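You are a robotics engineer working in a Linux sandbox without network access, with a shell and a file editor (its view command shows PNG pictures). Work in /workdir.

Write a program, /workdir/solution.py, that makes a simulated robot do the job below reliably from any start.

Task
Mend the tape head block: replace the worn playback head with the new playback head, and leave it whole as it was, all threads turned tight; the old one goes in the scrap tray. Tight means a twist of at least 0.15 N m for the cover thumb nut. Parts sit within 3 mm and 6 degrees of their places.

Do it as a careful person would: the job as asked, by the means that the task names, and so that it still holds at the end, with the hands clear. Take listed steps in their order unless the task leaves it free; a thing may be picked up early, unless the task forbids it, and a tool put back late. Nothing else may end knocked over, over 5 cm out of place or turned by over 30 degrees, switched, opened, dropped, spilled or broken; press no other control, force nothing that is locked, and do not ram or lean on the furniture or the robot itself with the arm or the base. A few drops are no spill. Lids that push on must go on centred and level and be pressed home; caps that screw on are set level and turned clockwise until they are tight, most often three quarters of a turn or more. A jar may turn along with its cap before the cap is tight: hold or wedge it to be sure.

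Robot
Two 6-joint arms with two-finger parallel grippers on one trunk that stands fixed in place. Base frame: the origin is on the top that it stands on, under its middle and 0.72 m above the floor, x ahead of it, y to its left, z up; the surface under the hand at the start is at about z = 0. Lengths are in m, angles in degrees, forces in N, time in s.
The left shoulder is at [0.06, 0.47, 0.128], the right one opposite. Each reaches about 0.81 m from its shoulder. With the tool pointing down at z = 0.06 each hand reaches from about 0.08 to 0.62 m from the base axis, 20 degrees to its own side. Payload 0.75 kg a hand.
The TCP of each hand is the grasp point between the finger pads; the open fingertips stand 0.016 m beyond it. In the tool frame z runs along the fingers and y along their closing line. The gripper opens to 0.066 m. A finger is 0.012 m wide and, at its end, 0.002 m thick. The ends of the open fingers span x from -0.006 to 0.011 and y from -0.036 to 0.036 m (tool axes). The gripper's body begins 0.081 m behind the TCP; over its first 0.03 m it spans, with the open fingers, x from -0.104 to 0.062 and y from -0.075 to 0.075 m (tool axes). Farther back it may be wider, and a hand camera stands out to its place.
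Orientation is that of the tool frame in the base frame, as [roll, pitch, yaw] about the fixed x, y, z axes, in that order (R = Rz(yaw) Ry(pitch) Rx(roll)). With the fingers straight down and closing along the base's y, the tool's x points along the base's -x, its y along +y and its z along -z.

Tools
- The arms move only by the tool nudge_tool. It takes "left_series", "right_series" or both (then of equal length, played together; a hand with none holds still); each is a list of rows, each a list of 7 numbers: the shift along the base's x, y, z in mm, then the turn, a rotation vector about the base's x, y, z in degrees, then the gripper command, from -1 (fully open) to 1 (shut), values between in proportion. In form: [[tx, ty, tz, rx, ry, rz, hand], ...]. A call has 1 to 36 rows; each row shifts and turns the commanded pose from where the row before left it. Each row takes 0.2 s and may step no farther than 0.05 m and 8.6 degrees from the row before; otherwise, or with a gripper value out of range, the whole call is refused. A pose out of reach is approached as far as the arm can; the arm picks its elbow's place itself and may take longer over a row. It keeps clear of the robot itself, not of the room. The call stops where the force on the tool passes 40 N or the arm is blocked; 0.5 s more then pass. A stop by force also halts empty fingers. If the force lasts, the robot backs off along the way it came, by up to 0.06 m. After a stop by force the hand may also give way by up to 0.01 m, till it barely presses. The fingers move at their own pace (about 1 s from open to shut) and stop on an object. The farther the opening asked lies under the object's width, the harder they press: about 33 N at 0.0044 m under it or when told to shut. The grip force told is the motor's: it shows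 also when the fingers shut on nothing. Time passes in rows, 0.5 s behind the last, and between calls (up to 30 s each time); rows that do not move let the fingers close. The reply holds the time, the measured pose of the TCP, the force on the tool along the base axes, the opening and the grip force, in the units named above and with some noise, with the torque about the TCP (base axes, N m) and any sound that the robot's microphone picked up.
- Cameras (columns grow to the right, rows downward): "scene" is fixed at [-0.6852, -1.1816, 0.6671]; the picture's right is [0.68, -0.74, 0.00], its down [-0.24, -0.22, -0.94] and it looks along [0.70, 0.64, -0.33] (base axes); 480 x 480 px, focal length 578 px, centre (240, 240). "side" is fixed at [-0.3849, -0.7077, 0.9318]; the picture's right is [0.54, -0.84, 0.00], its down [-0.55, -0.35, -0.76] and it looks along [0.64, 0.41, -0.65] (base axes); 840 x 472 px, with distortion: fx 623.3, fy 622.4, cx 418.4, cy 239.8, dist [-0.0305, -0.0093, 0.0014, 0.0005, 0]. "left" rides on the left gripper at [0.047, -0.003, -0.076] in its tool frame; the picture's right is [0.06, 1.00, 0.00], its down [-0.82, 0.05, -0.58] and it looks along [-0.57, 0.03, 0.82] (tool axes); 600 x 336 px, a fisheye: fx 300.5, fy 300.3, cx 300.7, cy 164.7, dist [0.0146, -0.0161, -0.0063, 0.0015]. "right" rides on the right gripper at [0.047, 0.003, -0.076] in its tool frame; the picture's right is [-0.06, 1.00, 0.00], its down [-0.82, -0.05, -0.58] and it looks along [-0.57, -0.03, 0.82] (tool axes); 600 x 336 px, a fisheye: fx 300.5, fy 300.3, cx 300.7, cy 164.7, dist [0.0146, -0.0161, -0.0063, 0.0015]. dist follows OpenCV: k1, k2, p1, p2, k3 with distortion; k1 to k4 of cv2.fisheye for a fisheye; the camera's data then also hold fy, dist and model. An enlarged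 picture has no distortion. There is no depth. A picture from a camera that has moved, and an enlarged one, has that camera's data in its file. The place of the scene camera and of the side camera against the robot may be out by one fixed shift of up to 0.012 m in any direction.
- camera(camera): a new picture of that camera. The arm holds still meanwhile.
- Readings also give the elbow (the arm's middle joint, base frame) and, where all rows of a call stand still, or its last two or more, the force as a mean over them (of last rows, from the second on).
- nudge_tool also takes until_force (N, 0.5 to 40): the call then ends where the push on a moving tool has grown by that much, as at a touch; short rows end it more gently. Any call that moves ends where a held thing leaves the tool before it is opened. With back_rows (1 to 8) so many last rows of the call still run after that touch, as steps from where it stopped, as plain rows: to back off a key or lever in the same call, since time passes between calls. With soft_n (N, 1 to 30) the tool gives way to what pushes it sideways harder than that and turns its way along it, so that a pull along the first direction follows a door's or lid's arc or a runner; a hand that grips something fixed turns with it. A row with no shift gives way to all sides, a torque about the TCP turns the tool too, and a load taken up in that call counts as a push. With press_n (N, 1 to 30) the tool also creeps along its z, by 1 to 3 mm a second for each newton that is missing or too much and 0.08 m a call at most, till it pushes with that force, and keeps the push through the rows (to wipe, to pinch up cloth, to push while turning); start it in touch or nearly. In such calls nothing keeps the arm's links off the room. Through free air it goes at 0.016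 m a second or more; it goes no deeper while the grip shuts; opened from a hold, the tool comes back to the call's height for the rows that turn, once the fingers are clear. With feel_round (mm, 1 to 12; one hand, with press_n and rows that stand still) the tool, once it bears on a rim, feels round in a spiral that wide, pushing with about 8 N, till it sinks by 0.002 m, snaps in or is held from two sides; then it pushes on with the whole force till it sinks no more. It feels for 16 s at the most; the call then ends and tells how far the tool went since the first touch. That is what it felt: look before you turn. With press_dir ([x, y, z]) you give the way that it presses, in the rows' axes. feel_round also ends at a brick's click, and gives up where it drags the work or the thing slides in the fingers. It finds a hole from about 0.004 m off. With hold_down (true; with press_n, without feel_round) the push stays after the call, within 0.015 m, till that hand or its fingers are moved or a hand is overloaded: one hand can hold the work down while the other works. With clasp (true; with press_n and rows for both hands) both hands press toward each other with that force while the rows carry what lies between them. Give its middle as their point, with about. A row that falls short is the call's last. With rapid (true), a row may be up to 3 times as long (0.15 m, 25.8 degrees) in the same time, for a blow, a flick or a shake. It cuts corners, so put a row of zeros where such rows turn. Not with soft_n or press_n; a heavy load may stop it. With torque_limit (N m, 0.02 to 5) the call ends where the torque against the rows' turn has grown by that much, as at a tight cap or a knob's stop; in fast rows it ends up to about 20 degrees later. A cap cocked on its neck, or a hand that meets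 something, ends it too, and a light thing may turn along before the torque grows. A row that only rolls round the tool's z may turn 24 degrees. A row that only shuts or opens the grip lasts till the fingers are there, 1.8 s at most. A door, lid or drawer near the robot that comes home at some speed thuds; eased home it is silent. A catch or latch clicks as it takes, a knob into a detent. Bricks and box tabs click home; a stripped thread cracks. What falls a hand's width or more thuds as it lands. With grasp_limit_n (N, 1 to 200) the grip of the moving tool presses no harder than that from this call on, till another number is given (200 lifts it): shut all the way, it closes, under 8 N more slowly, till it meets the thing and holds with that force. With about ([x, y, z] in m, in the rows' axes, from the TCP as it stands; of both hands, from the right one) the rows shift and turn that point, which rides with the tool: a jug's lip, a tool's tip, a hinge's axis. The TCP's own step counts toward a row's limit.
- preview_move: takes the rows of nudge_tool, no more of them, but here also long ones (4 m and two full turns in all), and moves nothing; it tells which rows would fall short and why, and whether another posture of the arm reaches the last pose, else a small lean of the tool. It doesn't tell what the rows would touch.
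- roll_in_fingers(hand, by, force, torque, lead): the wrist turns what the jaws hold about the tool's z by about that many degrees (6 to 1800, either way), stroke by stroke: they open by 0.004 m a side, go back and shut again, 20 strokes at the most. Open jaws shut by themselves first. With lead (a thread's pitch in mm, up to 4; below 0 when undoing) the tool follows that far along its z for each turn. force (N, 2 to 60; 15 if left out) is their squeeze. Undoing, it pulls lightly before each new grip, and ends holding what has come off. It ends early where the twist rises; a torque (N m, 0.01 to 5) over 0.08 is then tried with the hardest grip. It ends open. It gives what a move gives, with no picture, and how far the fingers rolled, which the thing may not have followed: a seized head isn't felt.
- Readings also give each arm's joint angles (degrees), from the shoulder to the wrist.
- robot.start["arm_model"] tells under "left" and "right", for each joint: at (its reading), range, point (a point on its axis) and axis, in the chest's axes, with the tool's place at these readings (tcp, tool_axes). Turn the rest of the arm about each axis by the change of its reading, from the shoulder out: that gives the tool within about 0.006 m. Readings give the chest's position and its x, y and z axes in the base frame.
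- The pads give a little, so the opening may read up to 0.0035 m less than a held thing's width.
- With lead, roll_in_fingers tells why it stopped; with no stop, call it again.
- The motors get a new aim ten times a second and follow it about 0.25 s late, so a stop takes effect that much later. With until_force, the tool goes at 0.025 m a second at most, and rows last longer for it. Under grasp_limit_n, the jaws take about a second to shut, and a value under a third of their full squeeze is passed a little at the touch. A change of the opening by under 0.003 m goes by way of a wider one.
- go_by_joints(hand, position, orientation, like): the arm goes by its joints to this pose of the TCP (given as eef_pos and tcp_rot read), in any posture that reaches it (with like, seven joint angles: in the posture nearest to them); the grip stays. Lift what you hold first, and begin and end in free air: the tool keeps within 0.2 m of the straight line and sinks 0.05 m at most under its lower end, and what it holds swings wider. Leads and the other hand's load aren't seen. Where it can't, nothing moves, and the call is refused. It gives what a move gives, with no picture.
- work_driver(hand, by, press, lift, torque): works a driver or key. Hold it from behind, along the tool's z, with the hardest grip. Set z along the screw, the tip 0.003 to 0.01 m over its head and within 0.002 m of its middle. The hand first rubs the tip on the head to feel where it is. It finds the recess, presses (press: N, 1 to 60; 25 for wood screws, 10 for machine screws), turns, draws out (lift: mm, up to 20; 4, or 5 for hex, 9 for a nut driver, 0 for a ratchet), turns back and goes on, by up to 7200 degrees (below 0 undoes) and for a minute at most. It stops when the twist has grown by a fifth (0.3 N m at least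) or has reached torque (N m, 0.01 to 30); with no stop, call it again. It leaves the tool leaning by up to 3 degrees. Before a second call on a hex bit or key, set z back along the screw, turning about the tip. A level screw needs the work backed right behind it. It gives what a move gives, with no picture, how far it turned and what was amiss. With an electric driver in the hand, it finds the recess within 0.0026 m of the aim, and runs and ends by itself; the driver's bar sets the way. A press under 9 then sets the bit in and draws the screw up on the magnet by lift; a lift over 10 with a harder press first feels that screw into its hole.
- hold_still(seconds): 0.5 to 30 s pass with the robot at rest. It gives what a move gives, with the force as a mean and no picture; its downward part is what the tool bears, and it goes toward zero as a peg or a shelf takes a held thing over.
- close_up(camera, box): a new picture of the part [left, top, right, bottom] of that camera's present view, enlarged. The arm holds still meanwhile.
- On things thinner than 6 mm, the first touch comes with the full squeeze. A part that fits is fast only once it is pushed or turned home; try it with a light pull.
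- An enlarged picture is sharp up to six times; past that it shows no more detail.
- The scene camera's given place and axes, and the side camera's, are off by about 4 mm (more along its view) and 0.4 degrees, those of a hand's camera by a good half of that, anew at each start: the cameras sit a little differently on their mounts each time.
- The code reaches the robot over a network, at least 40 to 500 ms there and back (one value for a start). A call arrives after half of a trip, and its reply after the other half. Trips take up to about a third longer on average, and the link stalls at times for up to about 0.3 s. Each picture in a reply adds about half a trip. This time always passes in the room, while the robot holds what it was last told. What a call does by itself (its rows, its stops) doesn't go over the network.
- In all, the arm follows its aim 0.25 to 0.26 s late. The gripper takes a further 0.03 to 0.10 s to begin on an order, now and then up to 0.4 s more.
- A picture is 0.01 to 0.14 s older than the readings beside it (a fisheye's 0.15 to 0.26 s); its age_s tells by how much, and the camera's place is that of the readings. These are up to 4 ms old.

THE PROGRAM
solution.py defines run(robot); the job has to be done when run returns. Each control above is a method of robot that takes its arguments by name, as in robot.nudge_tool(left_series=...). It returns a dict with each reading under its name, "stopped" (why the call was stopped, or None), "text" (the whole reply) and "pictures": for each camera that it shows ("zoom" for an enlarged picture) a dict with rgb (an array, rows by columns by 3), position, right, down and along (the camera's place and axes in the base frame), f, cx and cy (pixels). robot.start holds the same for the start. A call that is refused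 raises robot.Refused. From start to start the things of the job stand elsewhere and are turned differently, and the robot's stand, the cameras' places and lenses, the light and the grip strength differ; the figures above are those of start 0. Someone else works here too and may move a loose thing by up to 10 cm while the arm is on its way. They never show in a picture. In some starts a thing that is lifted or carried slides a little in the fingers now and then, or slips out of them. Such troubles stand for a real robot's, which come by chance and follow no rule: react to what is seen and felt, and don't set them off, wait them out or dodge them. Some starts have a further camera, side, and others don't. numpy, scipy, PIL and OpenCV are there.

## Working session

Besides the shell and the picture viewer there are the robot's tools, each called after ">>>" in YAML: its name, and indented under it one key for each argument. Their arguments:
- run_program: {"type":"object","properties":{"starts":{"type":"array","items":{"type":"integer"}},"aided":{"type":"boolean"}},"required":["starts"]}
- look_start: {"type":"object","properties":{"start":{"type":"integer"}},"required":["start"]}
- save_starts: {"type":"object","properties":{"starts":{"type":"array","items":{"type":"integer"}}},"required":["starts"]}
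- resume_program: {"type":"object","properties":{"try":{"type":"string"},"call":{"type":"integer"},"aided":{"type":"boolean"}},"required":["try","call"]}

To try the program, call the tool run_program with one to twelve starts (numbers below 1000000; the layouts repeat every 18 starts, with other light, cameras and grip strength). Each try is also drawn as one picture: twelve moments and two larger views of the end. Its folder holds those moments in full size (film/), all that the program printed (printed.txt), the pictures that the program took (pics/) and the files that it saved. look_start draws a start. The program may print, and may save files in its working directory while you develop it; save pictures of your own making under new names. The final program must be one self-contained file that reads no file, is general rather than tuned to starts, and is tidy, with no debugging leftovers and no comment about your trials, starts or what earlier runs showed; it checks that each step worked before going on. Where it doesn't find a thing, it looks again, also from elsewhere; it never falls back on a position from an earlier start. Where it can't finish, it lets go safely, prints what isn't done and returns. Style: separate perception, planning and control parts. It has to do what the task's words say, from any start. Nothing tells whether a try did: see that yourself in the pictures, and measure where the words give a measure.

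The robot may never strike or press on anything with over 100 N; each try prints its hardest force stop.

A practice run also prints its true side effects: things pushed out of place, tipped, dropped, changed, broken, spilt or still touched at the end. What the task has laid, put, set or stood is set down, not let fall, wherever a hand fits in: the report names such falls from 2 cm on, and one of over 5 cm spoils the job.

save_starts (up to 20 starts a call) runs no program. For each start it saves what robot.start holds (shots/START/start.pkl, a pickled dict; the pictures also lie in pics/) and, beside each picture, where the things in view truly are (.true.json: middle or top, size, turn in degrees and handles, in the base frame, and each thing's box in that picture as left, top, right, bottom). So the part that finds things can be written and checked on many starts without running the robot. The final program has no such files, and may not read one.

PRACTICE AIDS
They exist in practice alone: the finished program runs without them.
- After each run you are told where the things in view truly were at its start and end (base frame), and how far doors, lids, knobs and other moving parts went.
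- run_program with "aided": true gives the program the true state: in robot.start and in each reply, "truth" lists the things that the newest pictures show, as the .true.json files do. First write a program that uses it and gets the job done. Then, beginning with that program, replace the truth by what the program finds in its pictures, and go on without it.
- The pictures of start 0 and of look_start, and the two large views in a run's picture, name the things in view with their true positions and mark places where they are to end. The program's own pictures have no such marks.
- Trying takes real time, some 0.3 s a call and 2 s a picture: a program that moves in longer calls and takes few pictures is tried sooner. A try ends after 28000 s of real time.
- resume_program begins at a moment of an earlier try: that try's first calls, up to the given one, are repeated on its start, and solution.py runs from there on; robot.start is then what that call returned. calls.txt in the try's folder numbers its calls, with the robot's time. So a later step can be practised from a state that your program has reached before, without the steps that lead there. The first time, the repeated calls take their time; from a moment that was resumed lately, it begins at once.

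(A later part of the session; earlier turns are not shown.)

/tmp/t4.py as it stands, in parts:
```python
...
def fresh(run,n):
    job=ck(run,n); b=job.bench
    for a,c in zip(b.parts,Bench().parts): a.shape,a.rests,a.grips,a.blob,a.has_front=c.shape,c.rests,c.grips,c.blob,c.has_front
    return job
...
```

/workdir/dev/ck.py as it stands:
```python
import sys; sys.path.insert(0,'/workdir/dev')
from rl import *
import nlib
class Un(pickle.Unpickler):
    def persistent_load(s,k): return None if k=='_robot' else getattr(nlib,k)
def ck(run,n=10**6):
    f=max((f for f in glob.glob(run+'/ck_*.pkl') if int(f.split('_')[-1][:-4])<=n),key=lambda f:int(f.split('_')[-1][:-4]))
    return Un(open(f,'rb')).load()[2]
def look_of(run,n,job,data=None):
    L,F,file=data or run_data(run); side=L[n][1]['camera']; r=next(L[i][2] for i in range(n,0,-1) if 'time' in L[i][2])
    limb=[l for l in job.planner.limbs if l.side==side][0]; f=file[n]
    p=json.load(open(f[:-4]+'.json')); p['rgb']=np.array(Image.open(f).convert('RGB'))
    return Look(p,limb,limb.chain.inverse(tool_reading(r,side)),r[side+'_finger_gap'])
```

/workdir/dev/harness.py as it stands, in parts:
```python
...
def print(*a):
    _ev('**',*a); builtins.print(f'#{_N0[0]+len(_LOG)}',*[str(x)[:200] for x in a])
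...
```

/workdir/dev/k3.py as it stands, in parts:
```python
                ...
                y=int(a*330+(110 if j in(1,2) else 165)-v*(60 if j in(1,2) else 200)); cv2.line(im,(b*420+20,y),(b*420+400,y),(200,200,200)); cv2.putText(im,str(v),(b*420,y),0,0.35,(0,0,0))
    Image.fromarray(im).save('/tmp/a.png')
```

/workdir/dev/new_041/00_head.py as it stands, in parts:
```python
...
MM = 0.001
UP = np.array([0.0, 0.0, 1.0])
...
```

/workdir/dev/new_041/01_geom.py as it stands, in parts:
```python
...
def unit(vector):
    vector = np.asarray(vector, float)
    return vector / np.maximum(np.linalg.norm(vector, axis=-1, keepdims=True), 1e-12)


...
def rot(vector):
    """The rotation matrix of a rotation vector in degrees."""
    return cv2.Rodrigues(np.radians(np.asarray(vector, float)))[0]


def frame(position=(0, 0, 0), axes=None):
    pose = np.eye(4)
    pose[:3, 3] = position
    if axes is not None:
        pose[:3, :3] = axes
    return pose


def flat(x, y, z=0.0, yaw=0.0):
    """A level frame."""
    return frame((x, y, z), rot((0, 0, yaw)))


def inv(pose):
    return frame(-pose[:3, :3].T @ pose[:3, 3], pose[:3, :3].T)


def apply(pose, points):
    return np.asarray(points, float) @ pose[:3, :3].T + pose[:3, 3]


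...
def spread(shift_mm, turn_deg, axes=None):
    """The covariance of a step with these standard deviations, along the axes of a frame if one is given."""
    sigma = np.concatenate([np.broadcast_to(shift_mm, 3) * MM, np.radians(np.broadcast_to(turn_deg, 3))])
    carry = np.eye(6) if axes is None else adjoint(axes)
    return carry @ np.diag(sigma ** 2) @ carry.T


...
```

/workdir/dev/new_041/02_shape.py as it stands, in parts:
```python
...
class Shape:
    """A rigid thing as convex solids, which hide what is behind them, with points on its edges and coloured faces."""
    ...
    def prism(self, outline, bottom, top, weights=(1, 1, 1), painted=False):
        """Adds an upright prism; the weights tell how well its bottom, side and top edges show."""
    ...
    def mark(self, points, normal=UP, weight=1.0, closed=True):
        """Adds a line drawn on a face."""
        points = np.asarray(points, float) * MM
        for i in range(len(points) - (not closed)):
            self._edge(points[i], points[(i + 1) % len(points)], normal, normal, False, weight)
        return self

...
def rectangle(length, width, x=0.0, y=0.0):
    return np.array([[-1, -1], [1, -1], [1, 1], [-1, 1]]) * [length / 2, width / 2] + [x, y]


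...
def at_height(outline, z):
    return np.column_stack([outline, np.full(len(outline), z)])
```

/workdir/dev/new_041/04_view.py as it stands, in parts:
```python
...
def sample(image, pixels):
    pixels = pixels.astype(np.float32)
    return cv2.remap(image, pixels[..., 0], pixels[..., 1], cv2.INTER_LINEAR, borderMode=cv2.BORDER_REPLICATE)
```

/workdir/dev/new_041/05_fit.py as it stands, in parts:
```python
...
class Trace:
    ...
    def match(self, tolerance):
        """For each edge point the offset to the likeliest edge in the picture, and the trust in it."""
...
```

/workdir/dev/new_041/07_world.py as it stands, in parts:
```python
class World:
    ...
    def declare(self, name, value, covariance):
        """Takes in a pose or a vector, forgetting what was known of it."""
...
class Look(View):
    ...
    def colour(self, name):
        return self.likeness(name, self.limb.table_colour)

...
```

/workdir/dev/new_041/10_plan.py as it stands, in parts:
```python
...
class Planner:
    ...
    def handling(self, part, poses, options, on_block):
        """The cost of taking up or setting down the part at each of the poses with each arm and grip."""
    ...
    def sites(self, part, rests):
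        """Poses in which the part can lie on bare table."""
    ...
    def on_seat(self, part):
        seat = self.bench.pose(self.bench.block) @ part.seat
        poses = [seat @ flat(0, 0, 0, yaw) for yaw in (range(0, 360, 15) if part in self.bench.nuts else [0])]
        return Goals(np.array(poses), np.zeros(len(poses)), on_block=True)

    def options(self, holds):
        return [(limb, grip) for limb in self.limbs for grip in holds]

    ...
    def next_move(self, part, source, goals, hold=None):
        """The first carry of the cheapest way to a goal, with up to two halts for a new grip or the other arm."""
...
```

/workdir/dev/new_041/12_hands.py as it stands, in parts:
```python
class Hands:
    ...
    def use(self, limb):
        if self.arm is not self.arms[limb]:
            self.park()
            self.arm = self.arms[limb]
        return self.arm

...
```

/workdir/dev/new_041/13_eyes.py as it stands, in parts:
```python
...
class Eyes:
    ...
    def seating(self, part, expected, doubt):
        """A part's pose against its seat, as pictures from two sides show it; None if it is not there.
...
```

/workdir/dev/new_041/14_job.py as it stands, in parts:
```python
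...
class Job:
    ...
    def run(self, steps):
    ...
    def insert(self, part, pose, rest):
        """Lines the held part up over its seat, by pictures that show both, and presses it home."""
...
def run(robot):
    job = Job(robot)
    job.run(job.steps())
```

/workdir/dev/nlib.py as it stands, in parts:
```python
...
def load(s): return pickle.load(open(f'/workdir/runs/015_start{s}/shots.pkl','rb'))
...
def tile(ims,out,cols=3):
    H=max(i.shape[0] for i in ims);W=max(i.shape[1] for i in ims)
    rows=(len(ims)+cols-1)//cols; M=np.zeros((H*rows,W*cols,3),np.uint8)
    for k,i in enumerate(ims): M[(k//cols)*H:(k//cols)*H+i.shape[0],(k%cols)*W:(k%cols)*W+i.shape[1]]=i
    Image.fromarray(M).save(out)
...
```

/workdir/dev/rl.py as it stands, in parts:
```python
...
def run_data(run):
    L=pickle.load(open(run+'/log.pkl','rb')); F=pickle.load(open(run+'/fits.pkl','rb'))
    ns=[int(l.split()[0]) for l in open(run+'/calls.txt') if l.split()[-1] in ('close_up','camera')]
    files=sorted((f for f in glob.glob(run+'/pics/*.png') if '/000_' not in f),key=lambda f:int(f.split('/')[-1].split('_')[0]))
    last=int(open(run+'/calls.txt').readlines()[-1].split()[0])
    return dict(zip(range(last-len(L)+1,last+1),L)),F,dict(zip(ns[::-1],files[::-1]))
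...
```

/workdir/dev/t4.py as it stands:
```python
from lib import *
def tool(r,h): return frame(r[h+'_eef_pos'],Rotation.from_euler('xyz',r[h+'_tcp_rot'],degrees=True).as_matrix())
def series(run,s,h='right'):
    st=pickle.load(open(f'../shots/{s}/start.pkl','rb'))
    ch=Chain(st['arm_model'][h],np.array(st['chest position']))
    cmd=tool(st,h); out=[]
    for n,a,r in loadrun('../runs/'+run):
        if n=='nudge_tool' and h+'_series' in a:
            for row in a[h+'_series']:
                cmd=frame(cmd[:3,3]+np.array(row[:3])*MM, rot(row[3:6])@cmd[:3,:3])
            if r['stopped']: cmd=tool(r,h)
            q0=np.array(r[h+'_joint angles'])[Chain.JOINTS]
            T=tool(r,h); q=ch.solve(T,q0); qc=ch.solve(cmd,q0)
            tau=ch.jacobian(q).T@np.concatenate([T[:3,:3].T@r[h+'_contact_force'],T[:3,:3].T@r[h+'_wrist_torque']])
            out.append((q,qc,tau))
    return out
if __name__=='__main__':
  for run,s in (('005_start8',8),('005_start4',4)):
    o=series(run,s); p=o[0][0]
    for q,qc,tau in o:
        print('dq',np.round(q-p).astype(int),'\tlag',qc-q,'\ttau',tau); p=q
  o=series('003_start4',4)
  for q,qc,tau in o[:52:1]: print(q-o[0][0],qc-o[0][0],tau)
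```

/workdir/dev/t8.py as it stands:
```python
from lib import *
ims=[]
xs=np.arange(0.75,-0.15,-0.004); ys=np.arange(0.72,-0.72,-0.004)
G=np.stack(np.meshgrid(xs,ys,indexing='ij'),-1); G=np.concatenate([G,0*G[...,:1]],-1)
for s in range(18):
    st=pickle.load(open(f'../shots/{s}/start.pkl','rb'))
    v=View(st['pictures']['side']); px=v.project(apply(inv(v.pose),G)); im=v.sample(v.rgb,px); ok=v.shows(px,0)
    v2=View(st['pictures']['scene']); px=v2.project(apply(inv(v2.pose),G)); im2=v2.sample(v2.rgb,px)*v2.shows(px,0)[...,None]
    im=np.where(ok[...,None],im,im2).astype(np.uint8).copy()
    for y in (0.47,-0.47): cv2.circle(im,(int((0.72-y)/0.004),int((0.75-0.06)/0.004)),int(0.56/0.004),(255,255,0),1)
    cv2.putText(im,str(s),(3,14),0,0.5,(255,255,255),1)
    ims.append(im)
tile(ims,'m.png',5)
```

```bash
cd /workdir; cat > /tmp/t11.py <<'E'
import sys; sys.path.insert(0,'/tmp')
from t4 import *
job=fresh('/workdir/runs/041_start282',1150); b=job.bench; P=job.planner; nut=b.nuts[0]
print([(p.name,p.state) for p in b.parts])
pose=flat(.4005,-.0737,.015,-151)@frame(axes=rot((180,0,0)))
b.world.declare(nut.name,pose,spread(1,1)); b.mark(nut,'loose')
opts=P.options(nut.grips); take=P.handling(nut,pose[None],opts,False)[0]
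print('take',np.sort(take)[:12], [ (opts[i][0].side, opts[i][1].pose[:3,2].round(2)) for i in np.argsort(take)[:4]])
for k in range(4):
    s=P.sites(nut,nut.rests[k:k+1]); use=P.handling(nut,s.poses,opts,False)
    print(k,len(s.poses),'any',np.isfinite(use).any(1).sum(),'with take',np.isfinite(use+take).any(1).sum(), (use+take).min(), 'lean z usable', sorted(set(np.round([opts[i][1].pose[2,2] for i in np.where(np.isfinite(use).any(0))[0]],2))))
g=P.on_seat(nut); print(P.handling(nut,g.poses,opts,True).min())
try: m=P.next_move(nut,pose,g); print(m.pose,m.final)
except Trouble as t: print(t)
E
python3 /tmp/t11.py
```

```text
[('worn head', 'loose'), ('new head', 'seated'), ('hum shield', 'seated'), ('cover', 'seated'), ('first nut', 'loose'), ('second nut', 'lost')]
take [2.85 2.96 3.14 3.25 3.4  3.67 3.73 3.8  4.22 5.67 6.5  8.68] [('left', array([-0.  , -0.64,  0.77])), ('right', array([0.  , 0.64, 0.77])), ('left', array([-0.32, -0.56,  0.77])), ('left', array([ 0.32, -0.56,  0.77]))]
0 3900 any 3900 with take 0 inf lean z usable [np.float64(-1.0), np.float64(-0.77)]
1 3900 any 3877 with take 0 inf lean z usable [np.float64(-1.0), np.float64(-0.77), np.float64(-0.0)]
2 3900 any 3795 with take 0 inf lean z usable [np.float64(-0.77), np.float64(-0.0), np.float64(0.77)]
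3 3900 any 3900 with take 3769 4.53093908101939 lean z usable [np.float64(0.77)]
0.0033747902072413056
no arm can take the first nut to its place
```

```bash
cd /workdir; cat >> /tmp/t11.py <<'E'
s=P.sites(nut,nut.rests[2:3]); use=P.handling(nut,s.poses,opts,False)
for i,(l,g) in enumerate(opts):
    if g.pose[2,2]>0.7 and (np.isfinite(take[i]) or np.isfinite(use[:,i]).any()): print(l.side,g.pose[:3,2].round(2),g.pose[:3,0].round(2),'take %.1f'%take[i],'use %.1f'%use[:,i].min())
E
python3 /tmp/t11.py | tail -40
```

```text
[('worn head', 'loose'), ('new head', 'seated'), ('hum shield', 'seated'), ('cover', 'seated'), ('first nut', 'loose'), ('second nut', 'lost')]
take [2.85 2.96 3.14 3.25 3.4  3.67 3.73 3.8  4.22 5.67 6.5  8.68] [('left', array([-0.  , -0.64,  0.77])), ('right', array([0.  , 0.64, 0.77])), ('left', array([-0.32, -0.56,  0.77])), ('left', array([ 0.32, -0.56,  0.77]))]
0 3900 any 3900 with take 0 inf lean z usable [np.float64(-1.0), np.float64(-0.77)]
1 3900 any 3877 with take 0 inf lean z usable [np.float64(-1.0), np.float64(-0.77), np.float64(-0.0)]
2 3900 any 3795 with take 0 inf lean z usable [np.float64(-0.77), np.float64(-0.0), np.float64(0.77)]
3 3900 any 3900 with take 3769 4.53093908101939 lean z usable [np.float64(0.77)]
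0.0033747902072413056
no arm can take the first nut to its place
left [-0.56 -0.32  0.77] [0.66 0.38 0.64] take 37.1 use inf
left [-0.32 -0.56  0.77] [0.38 0.66 0.64] take 3.1 use inf
left [-0.   -0.64  0.77] [0.   0.77 0.64] take 2.8 use inf
left [ 0.32 -0.56  0.77] [-0.38  0.66  0.64] take 3.4 use inf
left [-0.   -0.64  0.77] [-0.   -0.77 -0.64] take inf use 3.5
left [ 0.32 -0.56  0.77] [ 0.38 -0.66 -0.64] take 3.3 use inf
right [-0.64  0.    0.77] [0.77 0.   0.64] take 34.6 use inf
right [-0.56 -0.32  0.77] [0.66 0.38 0.64] take 33.5 use inf
right [0.32 0.56 0.77] [ 0.38  0.66 -0.64] take 5.7 use inf
right [-0.32 -0.56  0.77] [0.38 0.66 0.64] take 3.7 use inf
right [0.   0.64 0.77] [ 0.    0.77 -0.64] take 3.0 use inf
right [-0.32  0.56  0.77] [-0.38  0.66 -0.64] take 3.7 use inf
right [-0.56  0.32  0.77] [-0.66  0.38 -0.64] take 9.3 use inf
right [0.32 0.56 0.77] [-0.38 -0.66  0.64] take 6.5 use inf
right [-0.   -0.64  0.77] [-0.   -0.77 -0.64] take inf use 3.5
right [0.   0.64 0.77] [-0.   -0.77  0.64] take 3.8 use inf
right [-0.32  0.56  0.77] [ 0.38 -0.66  0.64] take 4.2 use inf
right [-0.56  0.32  0.77] [ 0.66 -0.38  0.64] take 8.7 use inf
```

```bash
cd /workdir; cat dev/new/02_shape.py | sed -n 1,127p; cat dev/new/04_view.py | sed -n 25,79p; grep -n "class Look" -A60 dev/new/07_world.py
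```

```text
# ======================================================================================================================
# Perception: models of the things
# ======================================================================================================================

class Shape:
    """A rigid thing as convex solids, which hide what is behind them, with points on its edges and coloured faces."""

    def __init__(self, spacing=2.0):
        self.spacing = spacing * MM
        self.solids = []
        self.edges = np.zeros((0, 14))  # point, tangent, two face normals, whether the surface is smooth, weight
        self.paint = np.zeros((0, 7))  # point, normal, area

    @property
    def corners(self):
        return np.vstack([corners for *_, corners in self.solids])

    def _edge(self, a, b, normal_a, normal_b, smooth, weight):
        if weight > 0:
            length = np.linalg.norm(b - a)
            count = max(1, round(length / self.spacing))
            rest = [*(b - a) / length, *normal_a, *normal_b, smooth, weight * min(1.0, 1.5 * length / self.spacing)]
            points = a + np.outer((np.arange(count) + 0.5) / count, b - a)
            self.edges = np.vstack([self.edges, np.hstack([points, np.tile(rest, (count, 1))])])

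    def _face(self, corner, side_a, side_b):
        """Colours a parallelogram."""
        shares = [(np.arange(count) + 0.5) / count
                  for count in (1 + int(np.linalg.norm(side) / (4 * self.spacing)) for side in (side_a, side_b))]
        points = corner + plane_grid(*shares, 0).reshape(-1, 3)[:, :2] @ [side_a, side_b]
        normal = np.cross(side_a, side_b)
        rest = [*unit(normal), np.linalg.norm(normal) / len(points)]
        self.paint = np.vstack([self.paint, np.hstack([points, np.tile(rest, (len(points), 1))])])

    def _solid(self, planes, offsets, corners):
        middle = (corners.min(0) + corners.max(0)) / 2
        self.solids.append((planes, offsets, middle, np.linalg.norm(corners - middle, axis=1).max(), corners))

    def prism(self, outline, bottom, top, weights=(1, 1, 1), painted=False):
        """Adds an upright prism; the weights tell how well its bottom, side and top edges show."""
        ring = np.asarray(outline, float) * MM
        along = np.roll(ring, -1, 0) - ring
        normals = unit(np.column_stack([along[:, 1], -along[:, 0], 0 * along[:, 0]]))
        low, high = at_height(ring, bottom * MM), at_height(ring, top * MM)
        for i, normal in enumerate(normals):
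            j = (i + 1) % len(ring)
            self._edge(low[i], low[j], normal, -UP, False, weights[0])
            self._edge(low[i], high[i], normal, normals[i - 1], normal @ normals[i - 1] > 0.85, weights[1])
            self._edge(high[i], high[j], normal, UP, False, weights[2])
            if painted:
                self._face(low[i], low[j] - low[i], high[i] - low[i])
        if painted:
            self._face(high.min(0), *np.diag(np.ptp(high, axis=0))[:2])
        offsets = np.concatenate([np.sum(normals * low, 1), [top * MM, -bottom * MM]])
        self._solid(np.vstack([normals, UP, -UP]), offsets, np.vstack([low, high]))
        return self

    def mark(self, points, normal=UP, weight=1.0, closed=True):
        """Adds a line drawn on a face."""
        points = np.asarray(points, float) * MM
        for i in range(len(points) - (not closed)):
            self._edge(points[i], points[(i + 1) % len(points)], normal, normal, False, weight)
        return self

    def add(self, other, pose, painted=False):
        """Adds another shape at a pose."""
        def carried(rows, vectors):
            turned = [rows[:, k:k + 3] @ pose[:3, :3].T for k in range(3, 3 + 3 * vectors, 3)]
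            return np.hstack([apply(pose, rows[:, :3]), *turned, rows[:, 3 + 3 * vectors:]])
        self.edges = np.vstack([self.edges, carried(other.edges, 3)])
        if painted:
            self.paint = np.vstack([self.paint, carried(other.paint, 1)])
        for planes, offsets, _, _, corners in other.solids:
            planes = planes @ pose[:3, :3].T
            self._solid(planes, offsets + planes @ pose[:3, 3], apply(pose, corners))
        return self

    def hides(self, eye, points, margin=-0.15 * MM):
        """Which of the points the solids, grown by a margin, hide from the eye."""
        hidden = np.zeros(len(points), bool)
        rays = points - eye
        directions = unit(rays)
        for planes, offsets, middle, radius, _ in self.solids:
            miss = np.sum((middle - eye) ** 2) - (directions @ (middle - eye)) ** 2
            near = np.flatnonzero((miss < (radius + abs(margin)) ** 2) & ~hidden)
            if len(near):
                rate = rays[near] @ planes.T
                rate[np.abs(rate) < 1e-12] = 1e-12
                crossing = (offsets + margin - planes @ eye) / rate
                enter = np.where(rate < 0, crossing, 0).max(1)
                leave = np.where(rate > 0, crossing, 1).min(1)
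                hidden[near[enter < np.minimum(leave, 1)]] = True
        return hidden

    def edges_seen_from(self, eye):
        """The edge points that the shape itself leaves in view of the eye."""
        sight = unit(eye - self.edges[:, :3])
        a, b = np.sum(self.edges[:, 6:9] * sight, 1), np.sum(self.edges[:, 9:12] * sight, 1)
        edges = self.edges[np.where(self.edges[:, 12] > 0, (a > 0) != (b > 0), np.maximum(a, b) > 0.03)]
        return edges[~self.hides(eye, edges[:, :3])]

    def paint_seen_from(self, eye):
        """The coloured points in view of the eye, and the area that each of them shows to it."""
        areas = self.paint[:, 6] * np.sum(self.paint[:, 3:6] * unit(eye - self.paint[:, :3]), 1)
        shown = (areas > 0) & ~self.hides(eye, self.paint[:, :3])
        return self.paint[shown, :3], areas[shown]


class Blob:
    """A thing as its colour alone shows it: points on and off that colour, and the thing's poses that fit them."""

    def __init__(self, on, off, twins):
        self.points, self.twins = np.vstack([on, off]) * MM, twins
        self.weights = np.repeat([1 / len(on), -1 / len(off)], [len(on), len(off)])


def rectangle(length, width, x=0.0, y=0.0):
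    return np.array([[-1, -1], [1, -1], [1, 1], [-1, 1]]) * [length / 2, width / 2] + [x, y]


def circle(diameter, x=0.0, y=0.0, sides=24):
    angles = np.arange(sides) * 2 * np.pi / sides
    return np.column_stack([np.cos(angles), np.sin(angles)]) * diameter / 2 * (1 + 3.3 / sides ** 2) + [x, y]


def at_height(outline, z):
    return np.column_stack([outline, np.full(len(outline), z)])
        self.tone = cv2.GaussianBlur(np.sqrt(rgb + 8), (0, 0), 0.7)
        soft = cv2.GaussianBlur(rgb, (0, 0), 1.0) + 6
        self.chroma, self.light = np.log(soft[..., ::2] / soft[..., 1:2]), soft.mean(2)
        self.blocked = np.zeros(rgb.shape[:2], bool)

    def project(self, points):
        """The pixels of points given in the camera's frame."""
        if self.fisheye is None:
            plane = np.clip(points[..., :2] / np.maximum(points[..., 2:], 1e-4), -50, 50)
        else:
            radius = np.maximum(np.hypot(points[..., 0], points[..., 1]), 1e-9)
            angle = np.minimum(np.arctan2(radius, points[..., 2]), 1.45)
            plane = points[..., :2] * (angle * np.polyval([*self.fisheye[::-1], 1], angle ** 2) / radius)[..., None]
        return plane * self.focal + self.centre

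    def block_fingers(self, tool_in_camera, gap):
        """Rules out the pixels that the fingers cover, and the dark corners of the lens."""
        mask = np.zeros(self.blocked.shape, np.uint8)
        for points in finger_points(gap):
            points = apply(tool_in_camera, points)
            pixels = np.rint(np.clip(self.project(points[points[:, 2] > 0.004]), -4000, 4000)).astype(np.int32)
            cv2.fillConvexPoly(mask, cv2.convexHull(pixels), 1)
        self.blocked = ndimage.binary_dilation(mask, iterations=int(3 + self.focal[0] / 200))
        if self.fisheye is not None:
            rows, columns = np.indices(mask.shape)
            self.blocked |= np.hypot(columns - self.centre[0], rows - self.centre[1]) > self.focal[0]

    def shows(self, pixels, border=3):
        """Which pixels lie in the picture and clear of the fingers."""
        inside = np.all((pixels >= border) & (pixels <= self.size - 1 - border), -1)
        index = np.clip(np.rint(pixels), 0, self.size - 1).astype(int)
        return inside & ~self.blocked[index[..., 1], index[..., 0]]

    def outlines(self):
        """Where the picture has sharp edges away from the fingers; shadows have none."""
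        detail = cv2.GaussianBlur(self.tone, (0, 0), 1.0) - cv2.GaussianBlur(self.tone, (0, 0), 3.5)
        return np.float32((np.abs(detail).max(2) > 0.35) & ~ndimage.binary_dilation(self.blocked, iterations=6))

    def likeness(self, colour, table):
        """How well each pixel matches a colour, from 0 to 1, given the chroma and brightness of the table."""
        chroma = self.chroma - table[:2].astype(np.float32)
        saturation, light = np.linalg.norm(chroma, axis=2), self.light / np.float32(table[2])
        if colour == 'table':
            return ramp(saturation, 0.1, 0.05) * ramp(light, 0.25, 0.35)
        if colour is None:
            contrast = np.abs(np.log(light / cv2.GaussianBlur(light, (0, 0), 12)))
            return np.maximum(ramp(saturation, 0.06, 0.12), ramp(contrast, 0.2, 0.4))
        hue, leeway, least = COLOURS[colour]
        miss = np.abs(wrap(np.degrees(np.arctan2(chroma[..., 1], chroma[..., 0])) - hue))
        return ramp(miss, 1.5 * leeway, leeway) * ramp(saturation, 0.7 * least, 1.2 * least)


def sample(image, pixels):
    pixels = pixels.astype(np.float32)
    return cv2.remap(image, pixels[..., 0], pixels[..., 1], cv2.INTER_LINEAR, borderMode=cv2.BORDER_REPLICATE)
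113:class Look(View):
114-    """A picture from a hand's camera, with the readings of its arm."""
115-
116-    def __init__(self, picture, limb, angles, gap):
117-        super().__init__(picture)
118-        self.limb, self.angles, self.gap = limb, angles, gap
119-        self.block_fingers(inv(limb.world[limb.mount]), gap)
120-
121-    @property
122-    def camera(self):
123-        return self.limb.tool(self.angles) @ self.limb.world[self.limb.mount]
124-
125-    def colour(self, name):
126-        return self.likeness(name, self.limb.table_colour)
127-
128-    def at(self, image, points):
129-        """The image's values at a grid of points in the room, and which of these points the picture shows."""
130-        pixels = self.project(apply(inv(self.camera), points))
131-        return sample(image, pixels), self.shows(pixels)
132-
133-    def colour_share(self, thing, pose):
134-        """How much of a thing's coloured faces has its colour here, with the thing at a pose in the camera's frame."""
135-        points, areas = thing.shape.paint_seen_from(inv(pose)[:3, 3])
136-        pixels = self.project(apply(pose, points))[None]
137-        areas = areas * self.shows(pixels)[0]
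138-        return sample(self.colour(thing.colour), pixels)[0] @ areas / areas.sum() if areas.any() else 0.0
139-
140-
141-def crossing(looks, points):
142-    """The place nearest to the rays through a point in each camera's frame."""
143-    rays = [unit(look.camera[:3, :3] @ point) for look, point in zip(looks, points)]
144-    across = [np.eye(3) - np.outer(ray, ray) for ray in rays]
145-    return np.linalg.solve(sum(across), sum(matrix @ look.camera[:3, 3] for matrix, look in zip(across, looks)))
146-
147-
148-def commonest_colour(looks):
149-    """The chroma and brightness that fill most of the working area in these pictures: those of the table."""
150-    area = plane_grid(np.arange(0.1, 0.4, 0.01), np.arange(-0.35, 0.35, 0.01), 0.0)
151-    samples = [look.at(np.dstack([look.chroma, look.light]), area) for look in looks]
152-    colours = np.vstack([values[shown] for values, shown in samples])
153-    near = np.linalg.norm((colours - np.median(colours, 0))[:, :2], axis=1) < 0.08
154-    return np.median(colours[near] if near.any() else colours, 0)
```

```bash
cd /workdir; cat /tmp/t9.py; cat /tmp/t8.py; nproc; ls -d runs/0* | sed 's/_start.*//' | sort | uniq -c
```

```text
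# replays every recorded examination of the runs given and compares the outcome with the recorded one
import sys,re; sys.path.insert(0,'/workdir/dev'); sys.path.insert(0,'/tmp')
from t4 import *
from multiprocessing import Pool
def one(run):
    D=run_data(run); out=[]; pics=sorted(D[2])
    for l in open(run+'/events.txt'):
        m=re.match(r'#(\d+) t\d+ +examine (new head|worn head|first nut|second nut|hum shield) \[([^\]]*)\] (True|False) (.*)',l)
        if not m or not re.search(sys.argv[1],m[2]): continue
        n=int(m[1]); k=pics.index(n) if n in pics else None
        if k is None or m[4]=='False' and l.count('/')<3: continue
        if m[4]=='False' and sum(1 for o in out if 'was False' in o)>=3: continue
        job=fresh(run,n-1); b=job.bench; thing={p.name:p for p in b.parts}[m[2]]; b.lose(thing,None)
        if m[2]=='worn head': pass
        looks=iter([look_of(run,j,job,D) for j in pics[k-2:k+1]]); job.eyes.look_at=lambda *a,**k: next(looks)
        cs=[]; c0=job.eyes._contest
        def c(*a): r=c0(*a); cs.append('%.0f(%.2f)'%(r[0],np.median([f.support for f in r[1]]))); return r
        job.eyes._contest=c
        r=job.eyes._examine(thing,np.array([float(x) for x in m[3].split()])/1000)
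        p=b.world[thing.name] if r else np.eye(4)
        out.append(f"{run[-12:]} {n} {m[2]} was {m[4]} {re.sub(' +',' ',m[5])[:45] if m[4]=='True' else ''} | now {r} {(p[:3,3]*1000).round() if r else ''} {p[2,:3] if r else ''} {cs}")
    return out
if __name__=='__main__':
    for o in Pool(2).imap(one,sorted(sum((glob.glob(f'/workdir/runs/{a}*') for a in sys.argv[2:]),[]))): print('\n'.join(o),flush=True)
import sys,re; sys.path.insert(0,'/workdir/dev'); sys.path.insert(0,'/tmp')
from t4 import *
def c(self,thing,looks,swept):
        scores, poses = zip(*swept)
        total, rivals, results = np.sum(scores, 0), [], []
        for index in np.argsort(-total):
            distinct = all(apart(poses[0][index], poses[0][other])[1] > 40 for other in rivals)
            if distinct and len(rivals) < 8 and (not rivals or total[index] > 0.6 * total.max()):
                rivals.append(index)
        for index in rivals:
            fits = [self._fit_roughly(look, thing, pose[index]) for look, pose in zip(looks, poses)]
            middle = crossing(looks, [apply(fit.pose, thing.middle) for fit in fits])
            sunk = apply(poses[0][index], thing.middle)[2] - middle[2]
            merit = sum(fit.evidence for fit in fits) + 150 * total[index] - min(excess(sunk - 1.5 * MM, MM), 20)
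            print('    %.1f sweep %.1f'%(merit,150*total[index]),np.array([f.support for f in fits]),'col',np.array([l.colour_share(thing,f.pose) for l,f in zip(looks,fits)]),poses[0][index][2,:3],poses[0][index][:2,2],(middle*1000).round())
            results.append((merit, fits, [pose[index] for pose in poses]))
        print(); return max(results, key=lambda result: result[0])
Eyes._contest=c
for run,ns,spot in [('039_start259',[259,261,263],[363.7,-287.9,0]),('039_start259',[471,473,475],[363.7,-294,0])]:
    replay(run,ns,'new head',spot)
2
      1 runs/002
      1 runs/003
      5 runs/004
      2 runs/005
      1 runs/006
      1 runs/007
      1 runs/008
      1 runs/009
      1 runs/010
      1 runs/011
      1 runs/012
      1 runs/013
      1 runs/014
     12 runs/015
      1 runs/016
      1 runs/017
      1 runs/018
      2 runs/019
      4 runs/020
      2 runs/021
      2 runs/022
      1 runs/023
      4 runs/024
      1 runs/025
      1 runs/026
      8 runs/027
      8 runs/028
     12 runs/029
      8 runs/030
     12 runs/031
      1 runs/032
     10 runs/033
      1 runs/034
      1 runs/035
      1 runs/036
     12 runs/037
      1 runs/038
      4 runs/039
      4 runs/040
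     12 runs/041
```

```bash
cd /workdir; cat > /tmp/t12.py <<'E'
import sys,re; sys.path.insert(0,'/workdir/dev'); sys.path.insert(0,'/tmp')
from t4 import *
from multiprocessing import Pool
def shapes():
    def base():
        shape = Shape(1.5).prism(rectangle(31.2, 31.2), 0.3, 39, (1, 0.7, 0.8), painted=True)
        return shape.mark(at_height(rectangle(26, 26), 0.3), -UP)
    n=np.array([0.,-1,0]); w=[(-12.6,-15.6,35.4),(-12.6, -15.6, 12), (12.6, -15.6, 12), (12.6, -15.6, 35.4)]
    return [base().mark(w,n), base().mark(w,n,closed=False), base().mark(w[1:3],n,2,closed=False), base().mark(w,n,closed=False).mark(w[1:3],n,1.5,closed=False)]
def one(run):
    D=run_data(run); out=[]
    for l in open(run+'/events.txt'):
        m=re.match(r'#(\d+) t\d+ +seating (hum shield) (.*)',l)
        if not m or 'False' in l: continue
        n=int(m[1]); job=fresh(run,n-1); b=job.bench; part=b.shield; res=[]
        b.mark(b.new,'seated' if n>280 else b.new.state)
        L=[look_of(run,k,job,D) for k in (n-2,n)]
        for shape in shapes():
            part.shape=shape; b.mark(part,'seated')
            looks=iter(L); job.eyes.look_at=lambda *a,**k: next(looks)
            ev=[]; s0=nlib.search
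            def s(v,shape,*a,**k):
                f=s0(v,shape,*a,**k)
                if shape is part.shape: ev.append(f)
                return f
            nlib.search=s
            try: r=job.eyes.seating(part,np.eye(4),3)
            except Trouble as t: r=None
            nlib.search=s0
            E=np.array([ev[i].evidence+ev[i+1].evidence for i in range(0,len(ev),2)])
            res.append(str(np.round(E[1:]-E[0]).astype(int)) if len(E) else '-')
        out.append(f"{run[-12:]} {n} "+' '.join(res))
    return out
if __name__=='__main__':
    for o in Pool(2).imap(one,sorted(sum((glob.glob(f'/workdir/runs/{a}*') for a in sys.argv[1:]),[]))): print('\n'.join(o),flush=True)
E
time python3 /tmp/t12.py 037 039 040 041
```

```text
037_start235 474 [-21 -17 -21] [-15 -11 -15] [-15 -10 -17] [-27 -17 -28]
037_start237 401 [-26 -24 -11] [-16 -13  -4] [-24 -21 -11] [-24 -29 -14]
037_start238 416 [-25 -21 -14] [-20 -20  -9] [-17 -22  -7] [-31 -35 -14]
037_start239 365 [-19  -8 -15] [-11  -4 -10] [-5  1 -5] [-15  -3 -14]

037_start243 425 [  2 -27 -12] [  2 -18  -8] [ -6 -18  -9] [ -2 -32 -14]
037_start245 536 [-19 -17 -19] [-12 -12 -13] [-10 -10 -11] [-21 -20 -22]

037_start247 378 [-18 -15  -4] [-9 -7  1] [-6 -3  5] [-14 -11  -1]
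037_start249 519 [-23  -8 -10] [-12  -3  -4] [-8  4  1] [-21   1  -5]
037_start250 510 [-21 -18  -7] [-10 -10  -1] [ -9 -10   1] [-26 -23  -6]
037_start251 340 [ -8  -8 -16] [ -2  -2 -14] [ 5  4 -7] [  1   2 -21]
039_start252 356 [-11  -8   3] [-8 -6  1] [-1  6  8] [-9  4  7]
039_start255 374 [-18 -15  -6] [-9 -7 -1] [-5 -1  5] [-13  -4   3]
039_start259 1030 [-26 -10 -10] [-22  -8  -8] [-21  -7  -7] [-32 -13 -13]
039_start264 329 [-21 -15  -8] [-15  -8  -6] [-14  -5  -4] [-26 -12 -10]
040_start254 365 [-2 22 11] [ 1 18  9] [ 1 18 10] [ 1 32 17]
040_start254 371 [-9 13  6] [-9  7  3] [-4 13  6] [-11  17   8]
040_start254 442 [-12 -17 -12] [ -3 -12  -3] [-11 -22 -11] [-14 -31 -14]
040_start256 384 [ 2 20 15] [1 9 9] [ 0 11 10] [ 1 19 17]
040_start256 390 [-2  2 12] [-2 -2  7] [-8 -7  2] [-11 -10   4]
040_start256 452 [ -7 -17  -6] [ 0 -8  0] [-1 -6 -1] [ -5 -15  -5]
040_start267 375 [17 17 14] [13  9  9] [11 11  9] [21 19 15]
040_start267 381 [ -1 -22  -9] [  4 -11  -3] [ 7 -8  0] [ 10 -15  -2]
040_start267 438 [ -8 -16  -8] [-1 -9 -1] [ 3 -4  3] [  1 -11   1]
040_start277 301 [14  1 21] [ 9  1 15] [10  2 16] [17  2 29]
040_start277 307 [-9  5 10] [-6  2  7] [-8  2  1] [-13   3   7]
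040_start277 377 [-21  -5  -9] [-15  -9  -7] [-14 -12  -6] [-28 -21 -13]
041_start270 464 [-23 -18  -9] [-10  -5  -1] [-12  -3  -2] [-24  -1  -7]

041_start272 407 [-13  -7   0] [-9 -7  0] [-8 -2  1] [-17  -2  -2]
041_start273 390 [-23  -9  -9] [-13  -4  -4] [-13  -3  -3] [-23  -6  -6]
041_start275 341 [-20  -8  -6] [-14  -8  -6] [-12  -9  -4] [-23 -14  -8]
041_start276 534 [-8 -1 -7] [-10  -4  -5] [-4 -4 -3] [-14  -7  -9]
041_start278 503 [-13  -1   1] [-7  2  2] [-2 11  8] [-8 11  8]
041_start280 283 [-20 -15  -3] [-13 -10  -2] [-11 -10  -2] [-22 -18  -4]
041_start280 430 [-17   4  -3] [-14   4  -2] [-17  -2  -7] [-25   3  -7]
041_start281 469 [ -5 -16 -37] [ -7 -15 -29] [ -2 -10 -20] [ -8 -23 -45]
041_start282 1062 [-18 -16  -4] [-11  -9  -2] [-6 -5  3] [-15 -12   0]
041_start284 308 [-19  -2 -10] [ 2  3 11] [ 9 15 19] [-15  -7   2]
041_start286 556 [-19  -9  -5] [-8 -1  1] [-4  0  5] [-7  6  9]
real	2m53.235s
user	5m36.825s
sys	0m5.276s
```

```bash
cd /workdir; cat > /tmp/t13.py <<'E'
import sys,re; sys.path.insert(0,'/workdir/dev'); sys.path.insert(0,'/tmp')
from t4 import *
from multiprocessing import Pool
def one(run):
    D=run_data(run); out=[]
    for l in open(run+'/events.txt'):
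        m=re.match(r'#(\d+) t\d+ +seating (hum shield) (.*)',l)
        if not m or 'False' in l: continue
        n=int(m[1]); job=fresh(run,n-1); b=job.bench; part=b.shield
        b.mark(b.new,'seated' if n>280 else b.new.state); b.mark(part,'seated')
        L=[look_of(run,k,job,D) for k in (n-2,n)]
        looks=iter(L); job.eyes.look_at=lambda *a,**k: next(looks)
        ev=[]; s0=nlib.search
        def s(v,shape,*a,**k):
            f=s0(v,shape,*a,**k)
            if shape is part.shape: ev.append(f)
            return f
        nlib.search=s
        try: r=job.eyes.seating(part,np.eye(4),3)
        except Trouble as t: r=None
        nlib.search=s0
        if len(ev)<2: continue
        for l in L: l.limb.tc=l.limb.table_colour
        out.append((run[-12:],n,[(np.clip(l.tone**2-8,0,255).astype(np.uint8),l.colour('brass').astype(np.float16),l.focal,l.centre,l.blocked,f.pose,l.limb.table_colour) for l,f in zip(L,ev)]))
    return out
if __name__=='__main__':
    R=sum(Pool(2).map(one,sorted(sum((glob.glob(f'/workdir/runs/{a}*') for a in sys.argv[1:]),[]))),[])
    pickle.dump(R,open('/tmp/seat.pkl','wb'))
E
time python3 /tmp/t13.py 037 039 040 041
cat > /tmp/t14.py <<'E'
import sys; sys.path.insert(0,'/workdir/dev')
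from nlib import *
R=pickle.load(open('/tmp/seat.pkl','rb')); ims=[]
for name,n,L in R:
    row=[]
    for turn in range(0,360,90):
        best=None
        for rgb,br,f,c,bl,pose,tc in L:
            P=pose@flat(0,0,0,turn); eye=inv(P)[:3,3]; cos=-unit(eye-[0,-.0156,.02])[1]
            if best is None or cos>best[0]: best=(cos,rgb,f,c,P)
        cos,rgb,f,c,P=best
        g=np.array([[(x,-15.6,z) for x in np.linspace(-17,17,34)] for z in np.linspace(41,-2,43)])*MM
        q=apply(P,g); im=sample(rgb,q[...,:2]/q[...,2:]*f+c)
        if cos<0.1: im[:]=60
        im=cv2.resize(np.clip(im*1.5,0,255).astype(np.uint8),None,fx=2,fy=2); cv2.putText(im,'%.2f'%cos,(1,82),0,0.35,(255,255,255),1); row.append(im)
    im=np.hstack(row+[np.full((86,8,3),255,np.uint8)]); cv2.putText(im,f'{name[-3:]}:{n}',(70,10),0,0.35,(0,255,0),1); ims.append(im)
tile(ims,'/tmp/a.png',5)
E
python3 /tmp/t14.py
```

```text
real	0m55.046s
user	1m40.066s
sys	0m6.646s
```

View /tmp/a.png

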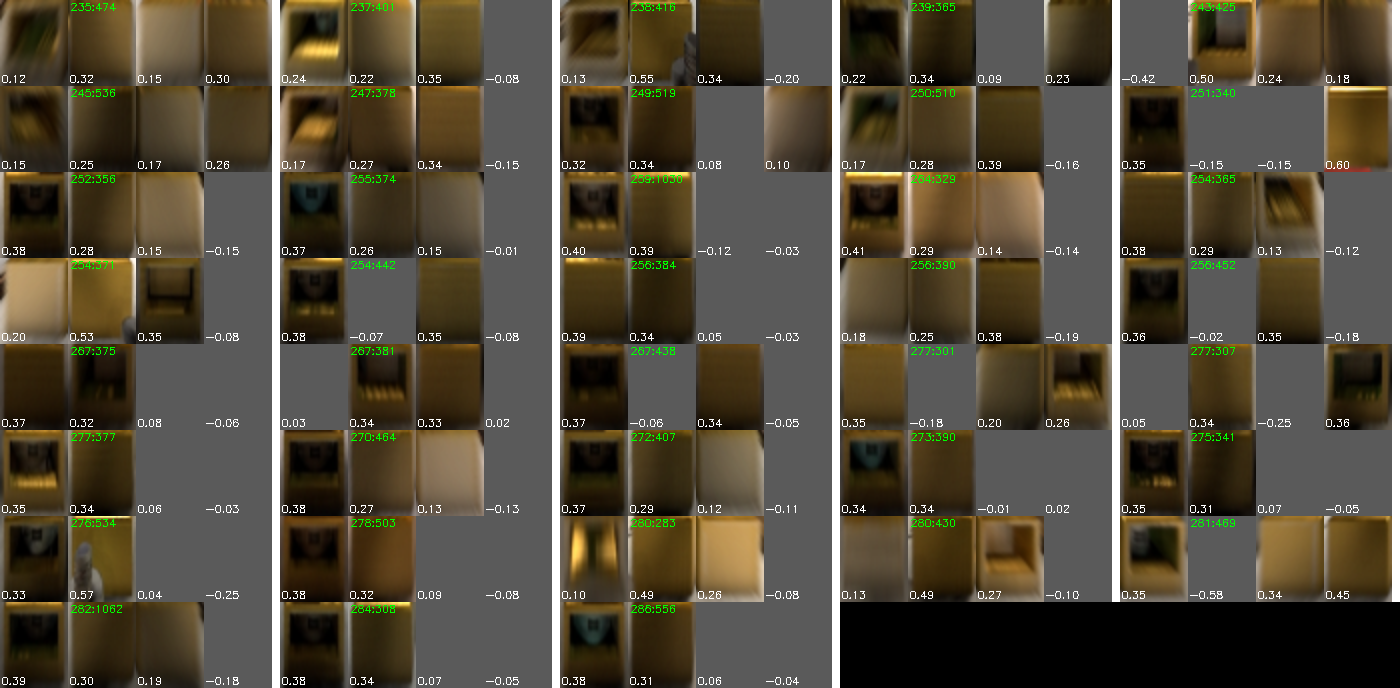

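```bash
cd /workdir; cat > /tmp/t15.py <<'E'
import sys; sys.path.insert(0,'/workdir/dev')
from nlib import *
R=pickle.load(open('/tmp/seat.pkl','rb'))
wrong={('243',425):90,('254',365):180,('254',371):180,('256',384):270,('256',390):270,('267',375):90,('267',381):90,('277',301):270,('277',307):270,('280',430):180}
for zlo,zhi,hw in ((6,33,11),(5,30,9),(4,32,13.5)):
  W=[];Pl=[]
  for name,n,L in R:
    for turn in range(0,360,90):
        for rgb,br,f,c,bl,pose,tc in L:
            P=pose@flat(0,0,0,turn); eye=inv(P)[:3,3]; cos=-unit(eye-[0,-.0156,.02])[1]
            if cos<0.1: continue
            g=np.array([[(x,-15.6,z) for x in np.linspace(-hw,hw,10)] for z in np.linspace(zlo,zhi,12)])*MM
            q=apply(P,g); light=cv2.GaussianBlur(rgb.astype(np.float32),(0,0),0.7).mean(2)+6
            v=np.log(sample(light,q[...,:2]/q[...,2:]*f+c)).ravel(); x,z=g[...,0].ravel()*100,g[...,2].ravel()*100
            A=np.column_stack([x*0+1,x,z,x*z]); r=v-A@np.linalg.lstsq(A,v,rcond=None)[0]
            (W if wrong.get((name[-3:],n),0)==turn else Pl).append((np.median(np.abs(r)),r.std(),cos,name[-3:],n,turn))
  for k in (0,1):
    print(k,'window',[(round(w[k],3),round(w[2],2)) for w in sorted(W,key=lambda w:w[k])[:6]].__repr__().replace('np.float64','').replace('np.float32',''),'med',np.median([w[k] for w in W]).round(3))
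    print(k,'plain',[(round(w[k],3),round(w[2],2),w[3]) for w in sorted(Pl,key=lambda w:-w[k])[:6]].__repr__().replace('np.float64','').replace('np.float32',''),'med',np.median([w[k] for w in Pl]).round(3),len(W),len(Pl))
E
python3 /tmp/t15.py
```

```text
0 window [((0.115), (0.13)), ((0.118), (0.12)), ((0.12), (0.13)), ((0.125), (0.17)), ((0.132), (0.27)), ((0.153), (0.33))] med 0.22
0 plain [((0.111), (0.34), '239'), ((0.106), (0.31), '275'), ((0.094), (0.34), '277'), ((0.078), (0.29), '254'), ((0.067), (0.55), '238'), ((0.063), (0.34), '284')] med 0.033 36 66
1 window [((0.194), (0.13)), ((0.218), (0.13)), ((0.227), (0.27)), ((0.228), (0.12)), ((0.247), (0.22)), ((0.252), (0.15))] med 0.359
1 plain [((0.179), (0.57), '276'), ((0.131), (0.31), '275'), ((0.128), (0.34), '239'), ((0.108), (0.34), '277'), ((0.104), (0.29), '254'), ((0.098), (0.55), '238')] med 0.045 36 66
0 window [((0.07), (0.12)), ((0.092), (0.17)), ((0.092), (0.13)), ((0.098), (0.13)), ((0.135), (0.15)), ((0.143), (0.33))] med 0.219
0 plain [((0.094), (0.34), '239'), ((0.087), (0.31), '275'), ((0.072), (0.34), '277'), ((0.064), (0.29), '254'), ((0.061), (0.55), '238'), ((0.055), (0.29), '272')] med 0.036 36 66
1 window [((0.12), (0.12)), ((0.155), (0.13)), ((0.162), (0.13)), ((0.205), (0.17)), ((0.211), (0.27)), ((0.219), (0.15))] med 0.334
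1 plain [((0.186), (0.57), '276'), ((0.116), (0.34), '239'), ((0.112), (0.31), '275'), ((0.098), (0.29), '254'), ((0.097), (0.34), '277'), ((0.097), (0.55), '238')] med 0.049 36 66
0 window [((0.124), (0.13)), ((0.141), (0.17)), ((0.142), (0.13)), ((0.146), (0.15)), ((0.158), (0.27)), ((0.166), (0.1))] med 0.227
0 plain [((0.135), (0.34), '239'), ((0.123), (0.31), '275'), ((0.117), (0.34), '277'), ((0.099), (0.29), '254'), ((0.087), (0.34), '249'), ((0.084), (0.29), '272')] med 0.046 36 66
1 window [((0.258), (0.27)), ((0.264), (0.15)), ((0.272), (0.13)), ((0.312), (0.13)), ((0.339), (0.35)), ((0.343), (0.12))] med 0.439
1 plain [((0.18), (0.57), '276'), ((0.159), (0.31), '275'), ((0.156), (0.34), '239'), ((0.138), (0.34), '277'), ((0.136), (0.29), '254'), ((0.129), (0.18), '243')] med 0.063 36 66
```

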